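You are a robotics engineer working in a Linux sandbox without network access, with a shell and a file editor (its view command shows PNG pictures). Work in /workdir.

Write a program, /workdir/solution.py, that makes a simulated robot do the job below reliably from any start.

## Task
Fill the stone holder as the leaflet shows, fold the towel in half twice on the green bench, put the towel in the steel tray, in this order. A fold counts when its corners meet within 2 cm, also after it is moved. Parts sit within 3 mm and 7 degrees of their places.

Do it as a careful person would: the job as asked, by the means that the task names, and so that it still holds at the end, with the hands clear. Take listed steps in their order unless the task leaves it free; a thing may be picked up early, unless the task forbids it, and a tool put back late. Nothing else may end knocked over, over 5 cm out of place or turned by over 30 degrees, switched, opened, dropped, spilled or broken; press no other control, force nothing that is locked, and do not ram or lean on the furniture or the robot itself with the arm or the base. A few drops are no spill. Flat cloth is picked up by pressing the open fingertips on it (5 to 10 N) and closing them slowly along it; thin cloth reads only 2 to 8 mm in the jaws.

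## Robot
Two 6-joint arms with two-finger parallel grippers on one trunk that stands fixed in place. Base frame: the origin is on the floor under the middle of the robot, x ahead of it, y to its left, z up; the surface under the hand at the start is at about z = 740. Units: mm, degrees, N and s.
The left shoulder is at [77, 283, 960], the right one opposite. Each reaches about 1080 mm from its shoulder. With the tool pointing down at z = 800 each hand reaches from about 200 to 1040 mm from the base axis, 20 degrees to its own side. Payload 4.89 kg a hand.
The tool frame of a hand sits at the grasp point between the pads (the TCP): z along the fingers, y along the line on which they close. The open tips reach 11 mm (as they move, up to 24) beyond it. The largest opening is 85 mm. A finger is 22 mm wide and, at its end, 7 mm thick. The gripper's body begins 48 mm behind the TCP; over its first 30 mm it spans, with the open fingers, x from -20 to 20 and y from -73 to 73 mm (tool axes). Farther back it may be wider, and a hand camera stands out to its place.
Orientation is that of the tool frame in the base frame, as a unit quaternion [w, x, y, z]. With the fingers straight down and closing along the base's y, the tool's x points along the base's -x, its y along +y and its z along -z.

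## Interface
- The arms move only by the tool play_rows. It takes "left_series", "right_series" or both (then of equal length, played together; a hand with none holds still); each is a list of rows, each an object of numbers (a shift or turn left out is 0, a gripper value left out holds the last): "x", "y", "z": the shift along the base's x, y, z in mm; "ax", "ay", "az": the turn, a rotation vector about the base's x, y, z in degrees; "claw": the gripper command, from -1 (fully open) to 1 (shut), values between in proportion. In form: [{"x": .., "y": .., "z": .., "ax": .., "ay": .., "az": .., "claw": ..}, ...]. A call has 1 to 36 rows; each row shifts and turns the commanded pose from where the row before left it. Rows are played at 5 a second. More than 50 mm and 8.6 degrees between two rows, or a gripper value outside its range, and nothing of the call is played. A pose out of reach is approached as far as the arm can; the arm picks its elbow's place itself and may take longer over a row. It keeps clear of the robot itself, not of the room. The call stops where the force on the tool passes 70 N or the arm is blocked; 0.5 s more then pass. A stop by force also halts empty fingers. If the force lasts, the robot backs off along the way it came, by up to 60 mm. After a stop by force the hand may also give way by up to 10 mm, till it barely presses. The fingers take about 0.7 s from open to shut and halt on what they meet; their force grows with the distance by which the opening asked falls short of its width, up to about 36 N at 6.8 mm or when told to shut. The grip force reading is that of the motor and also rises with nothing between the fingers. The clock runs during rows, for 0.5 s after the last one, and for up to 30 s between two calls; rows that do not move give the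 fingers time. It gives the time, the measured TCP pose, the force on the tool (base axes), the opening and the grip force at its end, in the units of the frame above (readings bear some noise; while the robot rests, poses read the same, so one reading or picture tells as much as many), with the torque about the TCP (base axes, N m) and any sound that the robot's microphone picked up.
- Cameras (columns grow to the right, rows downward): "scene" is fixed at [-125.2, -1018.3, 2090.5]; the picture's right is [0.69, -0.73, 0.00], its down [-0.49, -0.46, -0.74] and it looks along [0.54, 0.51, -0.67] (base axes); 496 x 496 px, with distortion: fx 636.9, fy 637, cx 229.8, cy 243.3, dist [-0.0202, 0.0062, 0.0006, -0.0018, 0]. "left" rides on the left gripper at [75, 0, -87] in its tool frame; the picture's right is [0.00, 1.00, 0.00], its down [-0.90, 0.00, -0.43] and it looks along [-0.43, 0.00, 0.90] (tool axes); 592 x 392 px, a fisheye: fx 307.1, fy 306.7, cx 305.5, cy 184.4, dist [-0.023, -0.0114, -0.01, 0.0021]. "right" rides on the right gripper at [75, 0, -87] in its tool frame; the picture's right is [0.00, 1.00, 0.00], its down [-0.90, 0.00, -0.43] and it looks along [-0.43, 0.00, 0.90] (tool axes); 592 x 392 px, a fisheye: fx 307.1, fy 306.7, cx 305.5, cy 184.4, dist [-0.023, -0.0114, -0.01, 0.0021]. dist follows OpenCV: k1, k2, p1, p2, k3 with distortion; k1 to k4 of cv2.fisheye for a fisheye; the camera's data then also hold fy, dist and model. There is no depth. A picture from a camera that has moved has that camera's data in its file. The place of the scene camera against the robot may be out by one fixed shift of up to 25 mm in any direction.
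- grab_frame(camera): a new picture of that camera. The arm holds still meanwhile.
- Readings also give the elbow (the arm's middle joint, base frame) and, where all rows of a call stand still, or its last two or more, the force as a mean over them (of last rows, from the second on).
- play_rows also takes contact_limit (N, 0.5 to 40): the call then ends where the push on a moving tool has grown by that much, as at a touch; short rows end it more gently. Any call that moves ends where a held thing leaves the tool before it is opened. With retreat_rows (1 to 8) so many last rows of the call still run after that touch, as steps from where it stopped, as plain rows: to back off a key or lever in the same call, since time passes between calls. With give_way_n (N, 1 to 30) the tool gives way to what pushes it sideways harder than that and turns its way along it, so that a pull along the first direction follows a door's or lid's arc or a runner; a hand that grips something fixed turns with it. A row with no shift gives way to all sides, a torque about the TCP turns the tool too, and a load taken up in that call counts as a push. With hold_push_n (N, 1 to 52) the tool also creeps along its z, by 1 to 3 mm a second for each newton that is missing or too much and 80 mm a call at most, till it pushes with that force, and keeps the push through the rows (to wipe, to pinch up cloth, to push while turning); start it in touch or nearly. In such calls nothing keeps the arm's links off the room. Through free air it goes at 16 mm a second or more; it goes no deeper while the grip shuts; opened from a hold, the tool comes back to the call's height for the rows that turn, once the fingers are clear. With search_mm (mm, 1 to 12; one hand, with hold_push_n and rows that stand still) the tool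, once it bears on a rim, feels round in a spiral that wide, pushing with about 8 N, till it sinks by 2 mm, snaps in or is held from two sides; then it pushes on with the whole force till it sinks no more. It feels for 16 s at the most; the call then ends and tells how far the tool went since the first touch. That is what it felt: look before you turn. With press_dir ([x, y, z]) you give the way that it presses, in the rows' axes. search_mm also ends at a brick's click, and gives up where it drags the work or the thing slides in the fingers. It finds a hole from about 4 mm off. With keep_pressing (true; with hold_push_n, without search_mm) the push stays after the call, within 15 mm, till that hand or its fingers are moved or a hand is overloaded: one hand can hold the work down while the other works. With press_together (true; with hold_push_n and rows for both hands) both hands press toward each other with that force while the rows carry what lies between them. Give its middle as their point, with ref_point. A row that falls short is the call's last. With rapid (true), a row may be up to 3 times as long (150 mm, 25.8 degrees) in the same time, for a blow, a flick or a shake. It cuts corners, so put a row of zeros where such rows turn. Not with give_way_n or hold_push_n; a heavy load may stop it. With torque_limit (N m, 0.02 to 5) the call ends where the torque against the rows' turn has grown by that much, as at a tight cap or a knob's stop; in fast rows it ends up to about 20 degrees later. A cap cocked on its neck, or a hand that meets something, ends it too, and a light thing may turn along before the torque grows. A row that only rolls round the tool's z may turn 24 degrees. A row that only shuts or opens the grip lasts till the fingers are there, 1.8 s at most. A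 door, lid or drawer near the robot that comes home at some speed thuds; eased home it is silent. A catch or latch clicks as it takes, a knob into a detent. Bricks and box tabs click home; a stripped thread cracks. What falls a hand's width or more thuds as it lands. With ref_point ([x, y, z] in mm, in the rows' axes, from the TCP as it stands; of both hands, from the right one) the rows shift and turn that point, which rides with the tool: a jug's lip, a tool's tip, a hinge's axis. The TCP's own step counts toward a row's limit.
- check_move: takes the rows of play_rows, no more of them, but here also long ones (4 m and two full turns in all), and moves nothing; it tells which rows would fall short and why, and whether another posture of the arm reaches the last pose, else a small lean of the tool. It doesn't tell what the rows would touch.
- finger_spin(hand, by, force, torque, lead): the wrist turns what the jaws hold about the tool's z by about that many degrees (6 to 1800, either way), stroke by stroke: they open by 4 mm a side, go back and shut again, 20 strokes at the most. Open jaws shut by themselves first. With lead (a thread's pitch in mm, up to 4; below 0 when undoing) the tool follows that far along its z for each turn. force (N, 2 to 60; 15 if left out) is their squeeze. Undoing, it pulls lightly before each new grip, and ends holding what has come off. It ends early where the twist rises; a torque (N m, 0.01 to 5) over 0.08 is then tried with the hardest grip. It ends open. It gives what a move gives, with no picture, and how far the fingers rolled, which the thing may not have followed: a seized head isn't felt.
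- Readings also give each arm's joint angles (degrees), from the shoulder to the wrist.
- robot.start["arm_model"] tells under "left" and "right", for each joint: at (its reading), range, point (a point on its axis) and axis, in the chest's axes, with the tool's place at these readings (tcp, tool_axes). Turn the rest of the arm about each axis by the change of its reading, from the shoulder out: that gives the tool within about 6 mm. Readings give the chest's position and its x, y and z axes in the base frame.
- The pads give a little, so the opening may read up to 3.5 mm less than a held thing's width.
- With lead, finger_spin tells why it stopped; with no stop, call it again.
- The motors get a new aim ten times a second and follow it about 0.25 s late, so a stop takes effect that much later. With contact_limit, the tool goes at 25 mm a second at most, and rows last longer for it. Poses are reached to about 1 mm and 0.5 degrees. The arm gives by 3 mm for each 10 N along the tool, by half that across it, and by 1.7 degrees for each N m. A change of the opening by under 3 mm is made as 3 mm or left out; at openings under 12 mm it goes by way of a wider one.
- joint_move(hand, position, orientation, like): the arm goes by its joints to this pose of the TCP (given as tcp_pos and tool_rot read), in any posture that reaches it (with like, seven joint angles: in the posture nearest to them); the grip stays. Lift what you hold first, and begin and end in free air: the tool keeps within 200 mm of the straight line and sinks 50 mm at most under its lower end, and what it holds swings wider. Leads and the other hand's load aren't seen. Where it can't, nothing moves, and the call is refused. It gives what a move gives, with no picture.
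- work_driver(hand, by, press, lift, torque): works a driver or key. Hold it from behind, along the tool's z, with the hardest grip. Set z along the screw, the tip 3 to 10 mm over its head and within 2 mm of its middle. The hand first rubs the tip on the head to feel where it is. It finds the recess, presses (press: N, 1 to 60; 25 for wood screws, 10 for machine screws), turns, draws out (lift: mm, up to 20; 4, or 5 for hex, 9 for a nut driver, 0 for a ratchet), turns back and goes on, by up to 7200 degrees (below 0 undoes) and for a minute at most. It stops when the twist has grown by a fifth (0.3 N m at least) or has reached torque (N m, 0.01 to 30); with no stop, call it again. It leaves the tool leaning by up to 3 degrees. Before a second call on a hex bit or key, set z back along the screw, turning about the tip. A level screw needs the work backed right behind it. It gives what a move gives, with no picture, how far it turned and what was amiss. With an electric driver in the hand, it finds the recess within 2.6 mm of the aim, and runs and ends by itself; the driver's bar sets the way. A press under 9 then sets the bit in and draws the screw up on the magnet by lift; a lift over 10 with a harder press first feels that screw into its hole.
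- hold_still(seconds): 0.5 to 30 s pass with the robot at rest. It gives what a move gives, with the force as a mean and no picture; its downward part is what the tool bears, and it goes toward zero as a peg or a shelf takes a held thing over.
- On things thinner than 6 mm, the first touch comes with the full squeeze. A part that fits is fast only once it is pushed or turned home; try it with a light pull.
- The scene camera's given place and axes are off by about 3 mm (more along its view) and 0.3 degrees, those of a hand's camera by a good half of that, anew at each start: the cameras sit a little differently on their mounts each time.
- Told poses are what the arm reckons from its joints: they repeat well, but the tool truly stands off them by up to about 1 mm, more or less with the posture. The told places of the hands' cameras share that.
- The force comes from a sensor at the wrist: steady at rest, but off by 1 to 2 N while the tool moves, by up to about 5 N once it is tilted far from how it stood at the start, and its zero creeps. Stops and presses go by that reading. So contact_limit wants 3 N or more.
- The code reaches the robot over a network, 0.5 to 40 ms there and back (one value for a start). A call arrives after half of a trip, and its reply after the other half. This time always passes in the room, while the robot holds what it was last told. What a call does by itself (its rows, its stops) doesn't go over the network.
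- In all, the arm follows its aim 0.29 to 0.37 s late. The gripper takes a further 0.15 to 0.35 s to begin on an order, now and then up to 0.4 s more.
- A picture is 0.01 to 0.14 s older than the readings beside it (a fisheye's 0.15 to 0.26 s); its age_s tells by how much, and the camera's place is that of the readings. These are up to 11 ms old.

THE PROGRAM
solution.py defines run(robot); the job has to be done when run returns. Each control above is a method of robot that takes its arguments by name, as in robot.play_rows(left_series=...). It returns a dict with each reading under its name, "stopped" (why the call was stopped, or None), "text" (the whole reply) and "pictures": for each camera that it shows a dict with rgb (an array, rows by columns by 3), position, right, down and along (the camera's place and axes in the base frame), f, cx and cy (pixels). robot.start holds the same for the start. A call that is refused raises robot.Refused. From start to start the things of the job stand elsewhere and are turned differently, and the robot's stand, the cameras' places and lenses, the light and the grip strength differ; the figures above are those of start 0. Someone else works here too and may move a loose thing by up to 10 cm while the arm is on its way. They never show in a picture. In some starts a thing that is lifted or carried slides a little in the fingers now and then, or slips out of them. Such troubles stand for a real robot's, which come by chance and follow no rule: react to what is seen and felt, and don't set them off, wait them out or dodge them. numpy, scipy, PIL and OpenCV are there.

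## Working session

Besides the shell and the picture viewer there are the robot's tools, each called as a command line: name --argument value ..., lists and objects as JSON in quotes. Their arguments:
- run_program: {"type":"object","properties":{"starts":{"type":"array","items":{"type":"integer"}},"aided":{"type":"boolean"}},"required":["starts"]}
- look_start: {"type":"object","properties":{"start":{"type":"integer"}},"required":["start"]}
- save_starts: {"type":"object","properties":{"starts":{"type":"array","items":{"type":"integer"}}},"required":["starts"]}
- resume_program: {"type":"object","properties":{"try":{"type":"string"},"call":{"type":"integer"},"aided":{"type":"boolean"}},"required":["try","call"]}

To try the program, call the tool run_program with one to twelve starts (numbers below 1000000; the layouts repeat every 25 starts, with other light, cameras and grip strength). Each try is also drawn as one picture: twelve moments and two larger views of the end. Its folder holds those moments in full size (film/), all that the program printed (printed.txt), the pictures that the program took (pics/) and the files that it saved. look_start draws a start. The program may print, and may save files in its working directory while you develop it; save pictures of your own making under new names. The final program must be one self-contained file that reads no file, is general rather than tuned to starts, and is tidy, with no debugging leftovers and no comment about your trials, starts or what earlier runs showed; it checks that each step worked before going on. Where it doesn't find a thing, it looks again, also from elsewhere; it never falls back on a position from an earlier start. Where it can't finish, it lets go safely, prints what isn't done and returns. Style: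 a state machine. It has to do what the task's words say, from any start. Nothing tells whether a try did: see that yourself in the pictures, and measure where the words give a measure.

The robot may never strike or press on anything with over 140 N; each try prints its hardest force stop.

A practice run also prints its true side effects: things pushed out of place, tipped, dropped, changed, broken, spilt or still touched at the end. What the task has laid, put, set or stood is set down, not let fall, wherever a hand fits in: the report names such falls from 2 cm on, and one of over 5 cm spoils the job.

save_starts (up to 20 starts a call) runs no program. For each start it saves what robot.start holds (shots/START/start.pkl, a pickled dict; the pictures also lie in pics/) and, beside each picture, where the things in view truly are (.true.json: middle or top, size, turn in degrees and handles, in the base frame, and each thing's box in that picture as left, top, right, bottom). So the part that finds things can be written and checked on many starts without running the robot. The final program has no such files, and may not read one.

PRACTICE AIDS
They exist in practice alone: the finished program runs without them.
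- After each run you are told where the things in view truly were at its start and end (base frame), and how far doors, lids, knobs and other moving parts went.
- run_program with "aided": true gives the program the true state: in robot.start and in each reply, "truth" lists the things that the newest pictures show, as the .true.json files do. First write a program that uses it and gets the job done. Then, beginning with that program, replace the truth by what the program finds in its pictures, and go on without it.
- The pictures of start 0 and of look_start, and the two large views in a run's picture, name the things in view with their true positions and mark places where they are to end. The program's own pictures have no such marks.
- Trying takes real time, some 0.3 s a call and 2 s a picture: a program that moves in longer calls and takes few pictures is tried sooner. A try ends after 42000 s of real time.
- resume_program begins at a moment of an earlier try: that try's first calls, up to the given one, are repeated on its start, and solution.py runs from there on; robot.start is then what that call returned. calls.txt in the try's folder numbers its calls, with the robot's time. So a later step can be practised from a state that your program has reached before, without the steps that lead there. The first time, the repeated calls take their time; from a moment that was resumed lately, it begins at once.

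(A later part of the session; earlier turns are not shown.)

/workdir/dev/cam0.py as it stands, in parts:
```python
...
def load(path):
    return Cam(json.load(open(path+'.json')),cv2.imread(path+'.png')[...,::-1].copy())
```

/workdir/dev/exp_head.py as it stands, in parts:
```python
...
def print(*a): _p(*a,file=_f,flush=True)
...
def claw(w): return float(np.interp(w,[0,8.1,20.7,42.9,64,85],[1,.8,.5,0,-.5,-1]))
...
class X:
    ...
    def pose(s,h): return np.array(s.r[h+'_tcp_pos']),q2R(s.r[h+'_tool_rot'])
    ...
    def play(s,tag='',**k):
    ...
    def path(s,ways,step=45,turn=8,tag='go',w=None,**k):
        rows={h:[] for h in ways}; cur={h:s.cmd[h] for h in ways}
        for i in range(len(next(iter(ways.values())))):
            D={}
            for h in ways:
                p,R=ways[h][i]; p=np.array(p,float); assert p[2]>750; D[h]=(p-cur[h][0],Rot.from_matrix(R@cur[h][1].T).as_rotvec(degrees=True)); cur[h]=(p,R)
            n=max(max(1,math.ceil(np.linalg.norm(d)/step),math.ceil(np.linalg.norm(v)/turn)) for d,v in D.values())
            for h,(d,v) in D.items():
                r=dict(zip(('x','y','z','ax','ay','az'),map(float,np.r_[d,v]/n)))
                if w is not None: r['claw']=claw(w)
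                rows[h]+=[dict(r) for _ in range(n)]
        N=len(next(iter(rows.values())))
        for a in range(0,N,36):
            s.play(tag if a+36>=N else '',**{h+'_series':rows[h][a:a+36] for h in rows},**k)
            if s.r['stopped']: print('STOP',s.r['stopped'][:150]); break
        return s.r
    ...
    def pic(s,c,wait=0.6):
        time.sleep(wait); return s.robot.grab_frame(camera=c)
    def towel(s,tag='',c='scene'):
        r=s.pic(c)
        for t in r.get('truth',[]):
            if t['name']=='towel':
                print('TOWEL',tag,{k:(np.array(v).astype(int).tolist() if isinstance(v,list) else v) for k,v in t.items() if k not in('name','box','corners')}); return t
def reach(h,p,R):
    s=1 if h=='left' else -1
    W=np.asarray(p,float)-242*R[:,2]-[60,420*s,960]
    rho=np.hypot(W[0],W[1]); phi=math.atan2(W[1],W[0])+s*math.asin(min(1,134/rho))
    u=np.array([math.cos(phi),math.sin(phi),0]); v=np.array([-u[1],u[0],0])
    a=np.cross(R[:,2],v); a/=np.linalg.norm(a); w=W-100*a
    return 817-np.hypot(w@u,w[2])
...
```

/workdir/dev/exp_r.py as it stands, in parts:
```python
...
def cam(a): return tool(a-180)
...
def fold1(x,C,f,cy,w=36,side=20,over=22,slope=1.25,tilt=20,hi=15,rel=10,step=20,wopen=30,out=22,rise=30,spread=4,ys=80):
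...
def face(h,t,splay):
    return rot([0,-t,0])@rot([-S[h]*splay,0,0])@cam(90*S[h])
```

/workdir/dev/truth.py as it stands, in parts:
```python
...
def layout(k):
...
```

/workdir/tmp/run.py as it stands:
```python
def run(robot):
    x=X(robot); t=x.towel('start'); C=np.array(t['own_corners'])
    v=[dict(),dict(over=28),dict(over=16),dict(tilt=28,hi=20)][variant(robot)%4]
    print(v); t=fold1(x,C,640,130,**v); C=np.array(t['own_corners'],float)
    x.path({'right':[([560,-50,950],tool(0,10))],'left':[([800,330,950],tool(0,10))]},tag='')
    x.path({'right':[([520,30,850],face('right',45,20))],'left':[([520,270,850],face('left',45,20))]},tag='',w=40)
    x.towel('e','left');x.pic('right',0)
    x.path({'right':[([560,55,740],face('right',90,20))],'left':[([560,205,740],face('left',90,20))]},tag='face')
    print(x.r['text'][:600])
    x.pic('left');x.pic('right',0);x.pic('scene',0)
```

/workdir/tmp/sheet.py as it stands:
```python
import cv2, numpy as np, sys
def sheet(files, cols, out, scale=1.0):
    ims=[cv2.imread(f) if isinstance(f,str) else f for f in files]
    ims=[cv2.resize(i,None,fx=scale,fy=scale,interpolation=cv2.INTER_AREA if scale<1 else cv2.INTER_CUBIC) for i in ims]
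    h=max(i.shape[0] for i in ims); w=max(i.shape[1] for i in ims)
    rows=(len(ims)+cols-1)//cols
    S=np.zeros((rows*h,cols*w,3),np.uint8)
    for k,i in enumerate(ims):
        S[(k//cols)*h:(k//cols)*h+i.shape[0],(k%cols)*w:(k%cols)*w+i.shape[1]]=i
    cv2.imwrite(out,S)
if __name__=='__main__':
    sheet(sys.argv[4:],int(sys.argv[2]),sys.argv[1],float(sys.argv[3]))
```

```bash
cd /workdir; cat >> dev/exp_head.py <<'E'
KEYS=[605.3]+[672.3, 624.1, 514.5, 622.4, 625.7, 618.6, 559.6]
def variant(robot): return int(np.argmin(np.abs(np.array(KEYS)-robot.start['left_tcp_pos'][0])))
E
grep -c KEYS dev/exp_head.py dev/exp_q.py; sed -i 's/assert p\[2\]>750;/assert p[2]>750 or p[0]<630;/' dev/exp_head.py
cat > dev/mock.py <<'E'
"""kinematic dry run of solution.py (catches python errors): python3 dev/mock.py"""
import sys,pickle,runpy,numpy as np,time,os
from scipy.spatial.transform import Rotation as Rot
sys.path.insert(0,'/workdir'); from dev.truth import layout
time.sleep=lambda s:None
class Robot:
    class Refused(Exception): pass
    def __init__(s,k=6):
        s.start=pickle.load(open(f'/workdir/shots/{k}/start.pkl','rb')); s.T=[dict(v,name=n) for n,v in layout(k).items()]; s.start['truth']=s.T; s.r=dict(s.start,stopped=None,text='')
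    def play_rows(s,**k):
        r=dict(s.r)
        for h in('left','right'):
            rows=k.get(h+'_series')
            if rows is None: continue
            assert 1<=len(rows)<=36
            p=np.array(r[h+'_tcp_pos']); q=r[h+'_tool_rot']; R=Rot.from_quat([*q[1:],q[0]])
            for w in rows:
                d=np.array([w.get(a,0) for a in 'xyz']); v=np.array([w.get(a,0) for a in('ax','ay','az')])
                assert np.linalg.norm(d)<=50 and np.linalg.norm(v)<=8.6 and abs(w.get('claw',0))<=1,w
                p=p+d; R=Rot.from_rotvec(v,degrees=True)*R
            q=R.as_quat(); r[h+'_tcp_pos']=list(p); r[h+'_tool_rot']=[q[3],*q[:3]]; n=len(rows)
        r['time']=r['time']+n*.2+.5; s.r=r; return r
    def grab_frame(s,camera): return dict(pictures={camera:s.start['pictures'][camera]},truth=s.T)
    def check_move(s,**k): return dict(text='every row is in reach')
os.chdir('/workdir/tmp'); R=Robot(); runpy.run_path('/workdir/solution.py')['run'](R); sys.stdout.write(f"mock ok t={R.r['time']:.0f}\n")
E
cat dev/exp_head.py dev/exp_r.py tmp/run.py > solution.py; python3 dev/mock.py; cut -c1-150 tmp/log.txt | grep -v TOWEL
```

```text
dev/exp_head.py:2
dev/exp_q.py:2
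mock ok t=27
{}
press l [855.5        266.         771.10769231] [ 0.  0. 90.] w 85.2 g 0.1 F [0.0, 0.0, 0.0]  t 6.6000000000000005
press r [855.5         -5.5        770.60769231] [-0.  0. 90.] w 85.2 g 0.1 F [0.0, 0.0, 0.0]  t 6.6000000000000005
close l [855.5        266.         771.10769231] [ 0.  0. 90.] w 85.2 g 0.1 F [0.0, 0.0, 0.0]  t 8.3
close r [855.5         -5.5        770.60769231] [-0.  0. 90.] w 85.2 g 0.1 F [0.0, 0.0, 0.0]  t 8.3
hang l [909.24269867   2.08804251 956.09860883] [-20.3 -10.7  -1.4] w 85.2 g 0.1 F [0.0, 0.0, 0.0]  t 13.400000000000002
hang r [ 6.38000000e+02 -3.83429175e-02  9.57182220e+02] [-15.   0.   0.] w 85.2 g 0.1 F [0.0, 0.0, 0.0]  t 13.400000000000002
W [85.2, 85.2]
laid l [913.5004604  218.20848344 773.5526229 ] [-20.  -0.  -0.] w 85.2 g 0.1 F [0.0, 0.0, 0.0]  t 17.1
laid r [636.38390354 216.44699422 774.06132038] [-15.6  -4.   -0.7] w 85.2 g 0.1 F [0.0, 0.0, 0.0]  t 17.1
face l [560. 205. 740.] [ 58.6 -83.7 -83.7] w 85.2 g 0.1 F [0.0, 0.0, 0.0]  t 26.8
face r [560.  55. 740.] [-58.6 -83.7  83.7] w 85.2 g 0.1 F [0.0, 0.0, 0.0]  t 26.8
```

run_program --starts '[6,31]' --aided true

```text
start 6: the program ran to its end; ended at 35 s after 21 calls; force stops 0; side effects: none; picture: runs/022_start6/film.png
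truly, at the start (base frame, mm): coarse water stone middle [720.0, -101.0, 765.0], turned -85.0 degrees; medium water stone middle [722.0, -172.0, 765.0], turned -106.0 degrees; fine water stone middle [773.0, -241.0, 765.0], turned -79.0 degrees; leather strop middle [753.0, -305.0, 763.0], turned -100.0 degrees; long slip stone middle [829.0, -379.0, 762.0], turned 56.0 degrees; short slip stone middle [682.0, -367.0, 762.0], turned -128.0 degrees; rubbing stone middle [699.0, 555.0, 767.0], turned 157.0 degrees; polishing bar middle [706.0, 342.0, 770.0], turned 109.0 degrees; honing oil flask middle [745.0, 397.0, 790.0], turned 76.0 degrees; towel middle [855.0, 130.0, 742.0], its own corners [[678.0, 286.0, 741.0], [678.0, -26.0, 741.0], [1033.0, -25.0, 741.0], [1033.0, 286.0, 742.0]], 96% lying open; green bench top [985.0, 130.0, 740.0], turned -90.0 degrees; cloth tray top [934.0, 474.0, 744.0], turned -68.0 degrees
truly, at the end (base frame, mm): coarse water stone middle [720.0, -101.0, 765.0], turned -85.0 degrees; medium water stone middle [722.0, -172.0, 765.0], turned -106.0 degrees; fine water stone middle [773.0, -241.0, 765.0], turned -79.0 degrees; leather strop middle [753.0, -305.0, 763.0], turned -100.0 degrees; long slip stone middle [829.0, -379.0, 762.0], turned 56.0 degrees; short slip stone middle [682.0, -367.0, 762.0], turned -128.0 degrees; rubbing stone middle [699.0, 555.0, 767.0], turned 157.0 degrees; polishing bar middle [706.0, 342.0, 770.0], turned 109.0 degrees; honing oil flask middle [745.0, 397.0, 790.0], turned 76.0 degrees; towel middle [776.0, 130.0, 742.0], its own corners [[938.0, 47.0, 741.0], [620.0, 47.0, 741.0], [615.0, 45.0, 743.0], [933.0, 45.0, 743.0]], 50% lying open; green bench top [985.0, 130.0, 740.0], turned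 -90.0 degrees; cloth tray top [934.0, 474.0, 744.0], turned -68.0 degrees

start 31: the program ran to its end; ended at 39 s after 21 calls; force stops 0; side effects: none; picture: runs/022_start31/film.png
truly, at the start (base frame, mm): coarse water stone middle [720.0, -101.0, 765.0], turned -85.0 degrees; medium water stone middle [722.0, -172.0, 765.0], turned -106.0 degrees; fine water stone middle [773.0, -241.0, 765.0], turned -79.0 degrees; leather strop middle [753.0, -305.0, 763.0], turned -100.0 degrees; long slip stone middle [829.0, -379.0, 762.0], turned 56.0 degrees; short slip stone middle [682.0, -367.0, 762.0], turned -128.0 degrees; rubbing stone middle [699.0, 555.0, 767.0], turned 157.0 degrees; polishing bar middle [706.0, 342.0, 770.0], turned 109.0 degrees; honing oil flask middle [745.0, 397.0, 790.0], turned 76.0 degrees; towel middle [855.0, 130.0, 742.0], its own corners [[678.0, 286.0, 741.0], [678.0, -26.0, 741.0], [1033.0, -25.0, 741.0], [1033.0, 286.0, 742.0]], 96% lying open; green bench top [985.0, 130.0, 740.0], turned -90.0 degrees; cloth tray top [934.0, 474.0, 744.0], turned -68.0 degrees; steel tray middle [934.0, 474.0, 751.0], turned -68.0 degrees
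truly, at the end (base frame, mm): coarse water stone middle [720.0, -101.0, 765.0], turned -85.0 degrees; medium water stone middle [722.0, -172.0, 765.0], turned -106.0 degrees; fine water stone middle [773.0, -241.0, 765.0], turned -79.0 degrees; leather strop middle [753.0, -305.0, 763.0], turned -100.0 degrees; long slip stone middle [829.0, -379.0, 762.0], turned 56.0 degrees; short slip stone middle [682.0, -367.0, 762.0], turned -128.0 degrees; rubbing stone middle [699.0, 555.0, 767.0], turned 157.0 degrees; polishing bar middle [706.0, 342.0, 770.0], turned 109.0 degrees; honing oil flask middle [745.0, 397.0, 790.0], turned 76.0 degrees; towel middle [770.0, 130.0, 742.0], its own corners [[932.0, 47.0, 741.0], [614.0, 46.0, 740.0], [608.0, 45.0, 742.0], [927.0, 45.0, 743.0]], 50% lying open; green bench top [985.0, 130.0, 740.0], turned -90.0 degrees; cloth tray top [934.0, 474.0, 744.0], turned -68.0 degrees
```

```bash
cd /workdir; grep -v TOWEL runs/022_start6/log.txt | cut -c1-260 | tail -14; ls runs/022_start6/pics/*.png | xargs -n1 basename | xargs; python3 tmp/sheet.py tmp/a.png 2 1 $(ls runs/022_start31/pics/*.png | tail -6)
```

```text
left_tcp_pos: [541.7, 235.8, 790.4]
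left_tool_rot: [0.49, 0.645, 0.508, 0.293]
left_contact_force: [1.9, 0.6, 0.3]
left_moment: [-0.05, 0.12, -0.16]
left_width: 40.5
left_grip_force: 0.2
left_joint angles: [-6.8, 65.6, 0.0, 140.1, 273.0, 64.1, -93.0]
left_elbow: [444.9, 459.1, 1136.1]
left hand out of reach, approached as far as the arm can: row 4 (row 4: joint 4 at its end (1 is at the shoulder); short by 19.0 mm and 7.0 degrees)
right_tcp_pos: [546.8, 46.1, 772.8]
right_tool_rot: [-0.519, 0.629, -0.48, 0.323]
right_contact_force: [3.0, 1.6, 2.4]
right_moment: [-0.29, 0.35, 0.05]
r
000_left.png 000_right.png 000_scene.png 001_scene.png 011_scene.png 013_scene.png 016_right.png 020_left.png 021_right.png 024_left.png 025_right.png 026_scene.png
```

View /workdir/tmp/a.png

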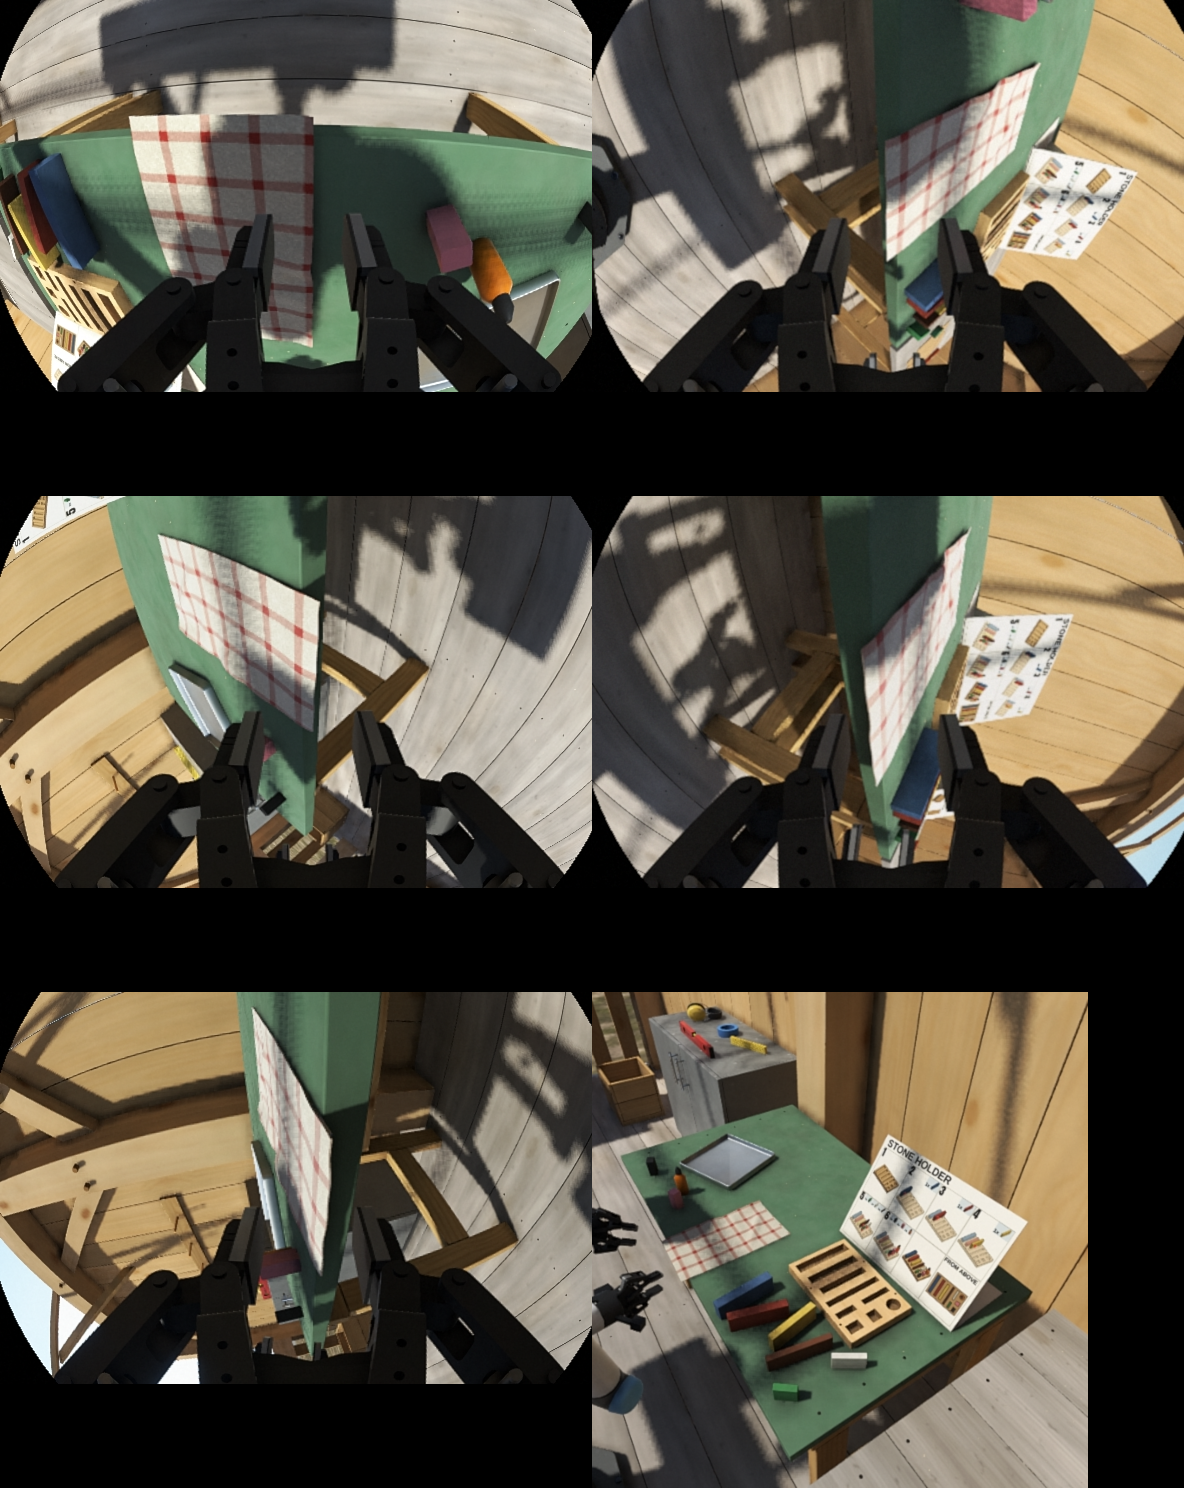

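```bash
cd /workdir; python3 -c "
import pickle
s=pickle.load(open('shots/6/start.pkl','rb'))
m=s['arm_model']
for h in m:
    print(h, m[h] if not isinstance(m[h],dict) else '')
    if isinstance(m[h],dict):
        for k,v in m[h].items():
            if isinstance(v,list) and isinstance(v[0],dict):
                for j in v: print('  ',j)
            else: print('  ',k,v)
print(s['left_joint angles'],s['right_joint angles'])
"; grep -h "^right_joint\|^right hand" runs/022_start6/log.txt; grep "^face\|^SHORT\|^STOP" runs/022_start*/log.txt | cut -c1-170
```

```text
left 
   at [-6.48, 6.85, 0.0, 95.41, 102.23, 89.99, -6.48]
   range [[-170.0, 170.0], [-95.0, 112.0], [0.0, 0.0], [2.0, 164.0], [-66.0, 273.0], [-170.0, 170.0], [-175.0, 175.0]]
   point [[60.0, 420.0, 0.0], [75.6, 282.9, 0.0], [75.6, 282.9, 0.0], [111.1, 418.8, 422.0], [491.8, 462.0, 338.7], [506.1, 335.8, 338.7], [605.4, 347.1, 238.7]]
   axis [[0.0, 0.0, -1.0], [-0.1129, 0.9936, 0.0], [0.0, 0.0, 0.0], [-0.1129, 0.9936, 0.0], [0.1129, -0.9936, 0.0], [0.9936, 0.1129, -0.0005], [0.0005, 0.0002, 1.0]]
   slides [False, False, False, False, False, False, False]
   tcp [605.3, 347.0, 96.6]
   tool_axes [[-1.0, 0.0, 0.0005], [0.0, 1.0, -0.0002], [-0.0005, -0.0002, -1.0]]
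right 
   at [18.36, 11.58, 0.0, 96.09, 107.63, 90.0, 18.34]
   range [[-170.0, 170.0], [-95.0, 112.0], [0.0, 0.0], [2.0, 164.0], [-66.0, 273.0], [-170.0, 170.0], [-175.0, 175.0]]
   point [[60.0, -420.0, 0.0], [16.5, -289.0, 0.0], [16.5, -289.0, 0.0], [138.8, -386.5, 416.4], [493.3, -268.9, 297.4], [453.3, -148.3, 297.4], [548.1, -116.9, 197.3]]
   axis [[0.0, 0.0, 1.0], [-0.3149, 0.9491, 0.0], [0.0, 0.0, 0.0], [-0.3149, 0.9491, 0.0], [0.3149, -0.9491, 0.0], [-0.9491, -0.3149, 0.0006], [-0.0005, -0.0003, -1.0]]
   slides [False, False, False, False, False, False, False]
   tcp [548.1, -116.9, 55.3]
   tool_axes [[-1.0, -0.0003, 0.0005], [-0.0003, 1.0, -0.0003], [-0.0005, -0.0003, -1.0]]
[-6.5, 6.8, 0.0, 95.4, 102.2, 90.0, -6.5] [18.4, 11.6, 0.0, 96.1, 107.6, 90.0, 18.3]
runs/022_start31/log.txt:face l [541.2 237.5 791. ] [ 39.8 -67.7 -88.8] w 39.1 g 0.0 F [-0.6, 1.5, -0.7]  t 38.0
runs/022_start31/log.txt:SHORT left 63.0 [560. 205. 740.] time: 38.0
runs/022_start31/log.txt:face r [545.6  46.8 773.1] [-45.3 -72.5  87.7] w 39.5 g 0.0 F [-1.6, 0.1, 0.2]  t 38.0
runs/022_start31/log.txt:SHORT right 37.0 [560.  55. 740.] time: 38.0
runs/022_start6/log.txt:face l [541.7 235.8 790.4] [ 40.5 -67.7 -89.1] w 40.5 g 0.2 F [1.9, 0.6, 0.3]  t 34.5
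runs/022_start6/log.txt:SHORT left 62.0 [560. 205. 740.] time: 34.5
runs/022_start6/log.txt:face r [546.8  46.1 772.8] [-45.2 -72.6  87.9] w 40.5 g 0.1 F [3.0, 1.6, 2.4]  t 34.5
runs/022_start6/log.txt:SHORT right 36.0 [560.  55. 740.] time: 34.5
```

```bash
cd /workdir; cat >> dev/exp_head.py <<'E'
def joints(h,p,R):
    s=1 if h=='left' else -1; z=R[:,2]
    W=np.asarray(p,float)-242*z-[60,420*s,960]
    phi=math.atan2(W[1],W[0])+s*math.asin(min(1,134/np.hypot(W[0],W[1])))
    u=np.array([math.cos(phi),math.sin(phi),0]); v=np.array([-u[1],u[0],0])
    a=np.cross(z,v); a/=np.linalg.norm(a); w=W-100*a; r=w@u
    q4=math.acos(np.clip((r*r+w[2]**2-425**2-392**2)/(2*425*392),-1,1))
    q2=math.atan2(r,w[2])-math.atan2(392*math.sin(q4),425+392*math.cos(q4))
    return np.degrees([-s*phi,q2,q4,q2+q4+math.pi/2-math.atan2(a@u,a[2]),math.pi/2+s*math.asin(z@v),math.atan2(-s*z@np.cross(-a,R[:,0]),-a@R[:,0])])
E
cat >> dev/exp_r.py <<'E'
def tips(h,x,y,z,t,splay=0):
    R=face(h,t,splay); return np.array([x,y,740+z],float)-24*R[:,2],R
def fold2(x,C,f,cy,t=45,t1=40,side=20,x0=50,slope=1.2,h1=115,mid=.55,zend=13,wo=14,step=20,short=0):
    yo=(C[1][1]+C[2][1])/2; ys=yo+177; xe=(C[1][0]+C[2][0])/2
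    Y={'right':yo+side,'left':ys-side}; g=f-3; depth=g-xe; print('depth',depth)
    def P(pts,dy=0,**k): return x.path({h:[tips(h,a,Y[h]+dy,b,c) for a,b,c in pts] for h in S},**k)
    x.path({'right':[([560,Y['right']-60,930],cam(230))],'left':[([720,Y['left']+80,930],cam(130))]},tag='')
    P([(f-70,90,t*.7),(f-60,4,t)],w=44,tag='')
    P([(g,4,t)],step=20,tag='in'); print('q',joints('left',*x.pose('left')).round(),x.r['left_joint angles'])
    x.play('grip',**{h+'_series':[dict(claw=claw(w)) for w in(30,18,0)]+[{}]*2 for h in S}); x.towel('grip','left'); x.pic('right',0)
    L=318-depth; a=f+x0
    P([(f+10,60,t),(a-15,200,t),(a,L+25,t)],step=25,tag='up'); time.sleep(1); x.towel('hang2')
    b=a+slope*(L+15-h1)
    P([(a,L+15,t),(b,h1,t)],step=step,tag='fwd'); T=x.towel('fwd2','left'); x.pic('scene',0)
    Q=np.array(T['own_corners'],float); e=(Q[0]+Q[3])/2; dy=e[1]-yo; xt=e[0]+depth+short
    P([(xt+(159-depth)*.85,h1+5,t),(xt+(159-depth)*.4,h1*mid+15,t1)],dy=dy,step=step,tag=''); T=x.towel('mid2','left'); x.pic('right',0)
    Q=np.array(T['own_corners'],float); e=(Q[0]+Q[3])/2; dy=e[1]-yo; xt=e[0]+depth+short
    P([(xt,zend,t1)],dy=dy,step=step,tag='end'); x.towel('down2','left'); x.pic('right',0)
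    P([(xt,zend+4,t1)],dy=dy,w=wo,tag=''); x.play('',**{h+'_series':[{}]*2 for h in S})
    P([(xt-30,zend+25,t1),(xt-50,120,t1)],dy=dy,step=15,tag='')
    x.pic('right'); return x.towel('end2','left')
E
cat > tmp/run.py <<'E'
def run(robot):
    x=X(robot); t=x.towel('start'); C=np.array(t['own_corners'])
    v=[dict(),dict(slope=1.0,h1=130),dict(),dict()][variant(robot)%4]
    print(v); t=fold1(x,C,640,130,over=24); C=np.array(t['own_corners'],float)
    if C[1][0]>660: C=np.array([[938.0, 47.0, 741.0], [620.0, 47.0, 741.0], [615.0, 45.0, 743.0], [933.0, 45.0, 743.0]])
    t=fold2(x,C,640,130,**v)
E
cat > dev/tl.py <<'E'
import sys,re,numpy as np
for d in sys.argv[1:]:
    out=[d[5:]]
    for l in open(d+'/log.txt'):
        if l.startswith('{'): out.append(l.strip().replace("'",'').replace(' ',''))
        elif l.startswith(('close','grip')): out.append('w'+re.search(r' w (\S+)',l)[1])
        elif l.startswith(('SHORT','REACH','STOP')): out.append(l[:60].strip())
        elif l.startswith('TOWEL'):
            tag=l.split()[1]; t=eval(l[l.index('{'):]); C=np.array(t['own_corners'],int)
            D=np.linalg.norm(C[:,None]-C[None],axis=2)
            if tag=='end1': out.append(f"E1={(C[0]-C[3])[:2].tolist()}{(C[1]-C[2])[:2].tolist()}".replace(', ',','))
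            elif tag in('hang2','fwd2','mid2'): out.append(f"{tag}={(C[[0,3]]-[0,0,740]).tolist()}".replace(', ',','))
            elif tag in('down2','end2','end3'): out.append(f"\n   {tag.upper()}={D.max():.0f} top{t['top_z']:.0f} {(C-C[0]*[1,1,0]-[0,0,740]).tolist()}".replace(', ',',')+(f" c{t['centre']}" if tag=='end3' else ''))
    print(*out)
E
cat dev/exp_head.py dev/exp_r.py tmp/run.py > solution.py; sed -i 's/^    Q=np.array(T\[.own_corners.\],float); e=/    Q=np.array(T["own_corners"],float); e=/' solution.py; python3 dev/mock.py; cut -c1-150 tmp/log.txt | grep "^q\|^in"
```

```text
mock ok t=43
in l [620.02943725 203.         760.97056275] [ 35.2 -35.2 -84.9] w 85.2 g 0.1 F [0.0, 0.0, 0.0]  t 25.400000000000002
in r [620.02943725  66.         760.97056275] [-35.2 -35.2  84.9] w 85.2 g 0.1 F [0.0, 0.0, 0.0]  t 25.400000000000002
q [ 12.  47. 127. 218.  98. -82.] [-6.5, 6.8, 0.0, 95.4, 102.2, 90.0, -6.5]
```

run_program --starts '[6,31]' --aided true

```text
start 6: the program ran to its end; ended at 61 s after 35 calls; force stops 0; side effects: none; picture: runs/023_start6/film.png
truly, at the start (base frame, mm): coarse water stone middle [720.0, -101.0, 765.0], turned -85.0 degrees; medium water stone middle [722.0, -172.0, 765.0], turned -106.0 degrees; fine water stone middle [773.0, -241.0, 765.0], turned -79.0 degrees; leather strop middle [753.0, -305.0, 763.0], turned -100.0 degrees; long slip stone middle [829.0, -379.0, 762.0], turned 56.0 degrees; short slip stone middle [682.0, -367.0, 762.0], turned -128.0 degrees; rubbing stone middle [699.0, 555.0, 767.0], turned 157.0 degrees; polishing bar middle [706.0, 342.0, 770.0], turned 109.0 degrees; honing oil flask middle [745.0, 397.0, 790.0], turned 76.0 degrees; towel middle [855.0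, 130.0, 742.0], its own corners [[678.0, 286.0, 741.0], [678.0, -26.0, 741.0], [1033.0, -25.0, 741.0], [1033.0, 286.0, 742.0]], 96% lying open; green bench top [985.0, 130.0, 740.0], turned -90.0 degrees; cloth tray top [934.0, 474.0, 744.0], turned -68.0 degrees
truly, at the end (base frame, mm): coarse water stone middle [720.0, -101.0, 765.0], turned -85.0 degrees; medium water stone middle [722.0, -172.0, 765.0], turned -106.0 degrees; fine water stone middle [773.0, -241.0, 765.0], turned -79.0 degrees; leather strop middle [753.0, -305.0, 763.0], turned -100.0 degrees; long slip stone middle [829.0, -379.0, 762.0], turned 56.0 degrees; short slip stone middle [682.0, -367.0, 762.0], turned -128.0 degrees; rubbing stone middle [699.0, 555.0, 767.0], turned 157.0 degrees; polishing bar middle [706.0, 342.0, 770.0], turned 109.0 degrees; honing oil flask middle [745.0, 397.0, 790.0], turned 76.0 degrees; towel middle [784.0, 125.0, 744.0], its own corners [[696.0, 46.0, 741.0], [709.0, 40.0, 745.0], [707.0, 39.0, 747.0], [719.0, 34.0, 741.0]], 27% lying open; green bench top [985.0, 130.0, 740.0], turned -90.0 degrees; cloth tray top [934.0, 474.0, 744.0], turned -68.0 degrees; steel tray middle [934.0, 474.0, 751.0], turned -68.0 degrees

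start 31: the program ran to its end; ended at 60 s after 35 calls; force stops 0; side effects: none; picture: runs/023_start31/film.png
truly, at the start (base frame, mm): coarse water stone middle [720.0, -101.0, 765.0], turned -85.0 degrees; medium water stone middle [722.0, -172.0, 765.0], turned -106.0 degrees; fine water stone middle [773.0, -241.0, 765.0], turned -79.0 degrees; leather strop middle [753.0, -305.0, 763.0], turned -100.0 degrees; long slip stone middle [829.0, -379.0, 762.0], turned 56.0 degrees; short slip stone middle [682.0, -367.0, 762.0], turned -128.0 degrees; rubbing stone middle [699.0, 555.0, 767.0], turned 157.0 degrees; polishing bar middle [706.0, 342.0, 770.0], turned 109.0 degrees; honing oil flask middle [745.0, 397.0, 790.0], turned 76.0 degrees; towel middle [855.0, 130.0, 742.0], its own corners [[678.0, 286.0, 741.0], [678.0, -26.0, 741.0], [1033.0, -25.0, 741.0], [1033.0, 286.0, 742.0]], 96% lying open; green bench top [985.0, 130.0, 740.0], turned -90.0 degrees; cloth tray top [934.0, 474.0, 744.0], turned -68.0 degrees; steel tray middle [934.0, 474.0, 751.0], turned -68.0 degrees
truly, at the end (base frame, mm): coarse water stone middle [720.0, -101.0, 765.0], turned -85.0 degrees; medium water stone middle [722.0, -172.0, 765.0], turned -106.0 degrees; fine water stone middle [773.0, -241.0, 765.0], turned -79.0 degrees; leather strop middle [753.0, -305.0, 763.0], turned -100.0 degrees; long slip stone middle [829.0, -379.0, 762.0], turned 56.0 degrees; short slip stone middle [682.0, -367.0, 762.0], turned -128.0 degrees; rubbing stone middle [699.0, 555.0, 767.0], turned 157.0 degrees; polishing bar middle [706.0, 342.0, 770.0], turned 109.0 degrees; honing oil flask middle [745.0, 397.0, 790.0], turned 76.0 degrees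; towel middle [769.0, 119.0, 745.0], its own corners [[692.0, 44.0, 741.0], [698.0, 37.0, 747.0], [694.0, 36.0, 749.0], [701.0, 28.0, 741.0]], 27% lying open; green bench top [985.0, 130.0, 740.0], turned -90.0 degrees; cloth tray top [934.0, 474.0, 744.0], turned -68.0 degrees; steel tray middle [934.0, 474.0, 751.0], turned -68.0 degrees
```

```bash
cd /workdir; python3 dev/tl.py runs/023*; grep "^q\|^depth" runs/023_start6/log.txt; ls runs/023_start6/pics/*.png | xargs -n1 basename | xargs;  python3 tmp/sheet.py tmp/a.png 3 0.8 $(ls runs/023_start6/pics/*.png | tail -11)
```

```text
023_start31 {slope:1.0,h1:130} w2.5 w3.2 E1=[6,2][6,1] w4.0 w5.1 hang2=[[695,40,20],[713,32,31]] fwd2=[[696,42,1],[707,29,1]] mid2=[[696,42,1],[705,29,1]] 
   DOWN2=31 top767 [[0,0,1],[18,-8,21],[15,-8,27],[11,-15,1]] 
   END2=18 top765 [[0,0,1],[6,-7,7],[2,-8,9],[9,-16,1]]
023_start6 {} w2.4 w2.4 E1=[6,1][6,2] w4.5 w2.4 hang2=[[694,41,21],[713,34,30]] fwd2=[[698,45,1],[721,34,1]] mid2=[[698,46,1],[721,34,1]] 
   DOWN2=34 top768 [[0,0,1],[24,-6,23],[20,-7,28],[23,-12,1]] 
   END2=26 top760 [[0,0,1],[13,-6,5],[11,-7,7],[23,-12,1]]
depth 23.0
q [ 12.  47. 127. 218.  99. -82.] [12.0, 47.1, 0.0, 126.7, 217.9, 98.8, -81.6]
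000_left.png 000_right.png 000_scene.png 001_scene.png 011_scene.png 013_scene.png 016_right.png 023_left.png 024_right.png 026_scene.png 028_left.png 029_scene.png 031_left.png 032_right.png 034_left.png 036_right.png 040_right.png 042_left.png
```

View /workdir/tmp/a.png

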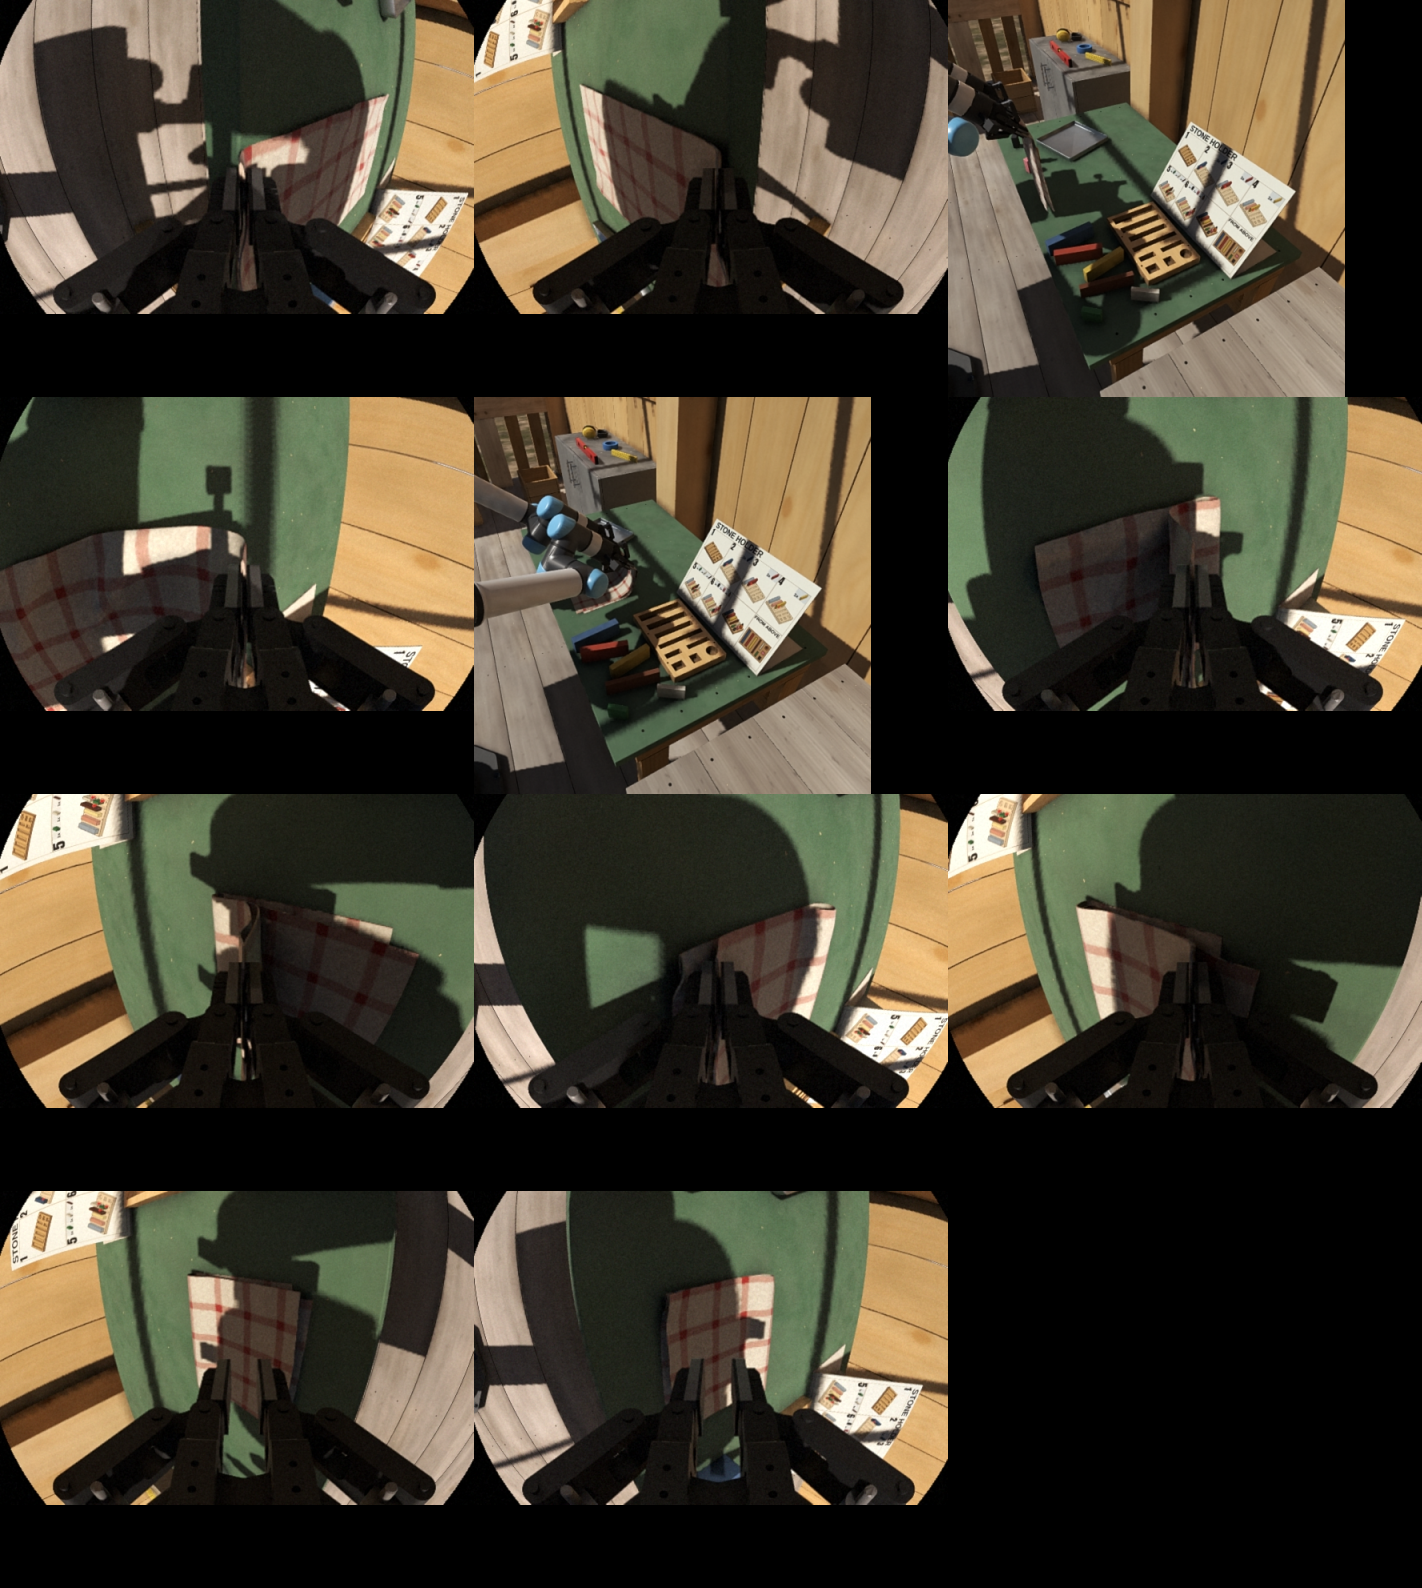

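```bash
cd /workdir
python3 - <<'E'
s=open('dev/exp_r.py').read()
s=s[:s.index('def tips(')]
s+='''def tips(h,x,y,z,t,splay=0):
    R=face(h,t,splay); p=np.array([x,y,740+z],float)-24*R[:,2]
    if reach(h,p,R)<15: print('REACH',h,p.round(),round(reach(h,p,R)))
    return p,R
def fold2(x,C,f,cy,t=45,t1=-12,side=22,sp=20,pull=100,top=128,mid=80,zend=16,wo=20,step=20,short=4,out=25):
    yo=(C[1][1]+C[2][1])/2; ys=yo+177; xe=(C[1][0]+C[2][0])/2
    Y={'right':yo+side,'left':ys-side}; g=f-6; depth=g-xe; print('depth',depth)
    def P(pts,dy=0,**k): return x.path({h:[tips(h,a,Y[h]+dy,b,c,sp) for a,b,c in pts] for h in S},**k)
    x.path({'right':[([560,Y['right']-60,930],cam(230))],'left':[([720,Y['left']+80,930],cam(130))]},tag='')
    P([(f-70,90,t*.7),(f-60,4,t)],w=44,tag='')
    P([(g,4,t)],step=20,tag='in')
    x.play('grip',**{h+'_series':[dict(claw=claw(w)) for w in(30,18,0)]+[{}]*2 for h in S}); x.towel('grip','left'); x.pic('right',0)
    P([(g-15,20,t),(g-pull+5,35,t)],step=20,tag='pull'); T=x.towel('hang2','right')
    Q=np.array(T['own_corners'],float); e=(Q[0]+Q[3])/2; xf=e[0]-159; L=159-depth
    P([(xf-L*.55,mid,t*.6),(xf,top,t*.15),(xf+L*.5,mid+10,t1*.6)],step=step,tag='fwd'); T=x.towel('fwd2','left'); x.pic('right',0)
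    Q=np.array(T['own_corners'],float); e=(Q[0]+Q[3])/2; dy=e[1]-yo; xt=e[0]-depth-short
    P([(xt-20,zend+25,t1),(xt,zend,t1)],dy=dy,step=step,tag='end'); x.towel('down2','left'); x.pic('right',0)
    P([(xt,zend+2,t1)],dy=dy,w=wo,tag=''); x.play('',**{h+'_series':[{}]*2 for h in S})
    P([(xt+out,zend+20,t1*.5),(xt+out,60,0),(xt-20,120,10)],dy=dy,step=15,tag='')
    x.pic('right'); return x.towel('end2','left')
'''
open('dev/exp_r.py','w').write(s)
E
cat > tmp/run.py <<'E'
def run(robot):
    x=X(robot); t=x.towel('start'); C=np.array(t['own_corners'])
    v=[dict(),dict(top=115,mid=65),dict(t1=0,short=7),dict(top=135,mid=100)][variant(robot)%4]
    print(v); t=fold1(x,C,640,130,over=26,ys=50); C=np.array(t['own_corners'],float)
    if C[1][0]>660: C=np.array([[938.0, 17.0, 741.0], [620.0, 17.0, 741.0], [615.0, 15.0, 743.0], [933.0, 15.0, 743.0]])
    t=fold2(x,C,640,130,**v)
E
cat dev/exp_head.py dev/exp_r.py tmp/run.py > solution.py; python3 dev/mock.py; cut -c1-150 tmp/log.txt | grep "^REACH"
```

```text
mock ok t=40
REACH right [820. 300. 803.] -105
REACH right [840. 300. 778.] -119
REACH right [840. 300. 780.] -119
REACH right [862. 300. 798.] -120
REACH right [860. 300. 823.] -101
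REACH right [811. 300. 882.] -42
```

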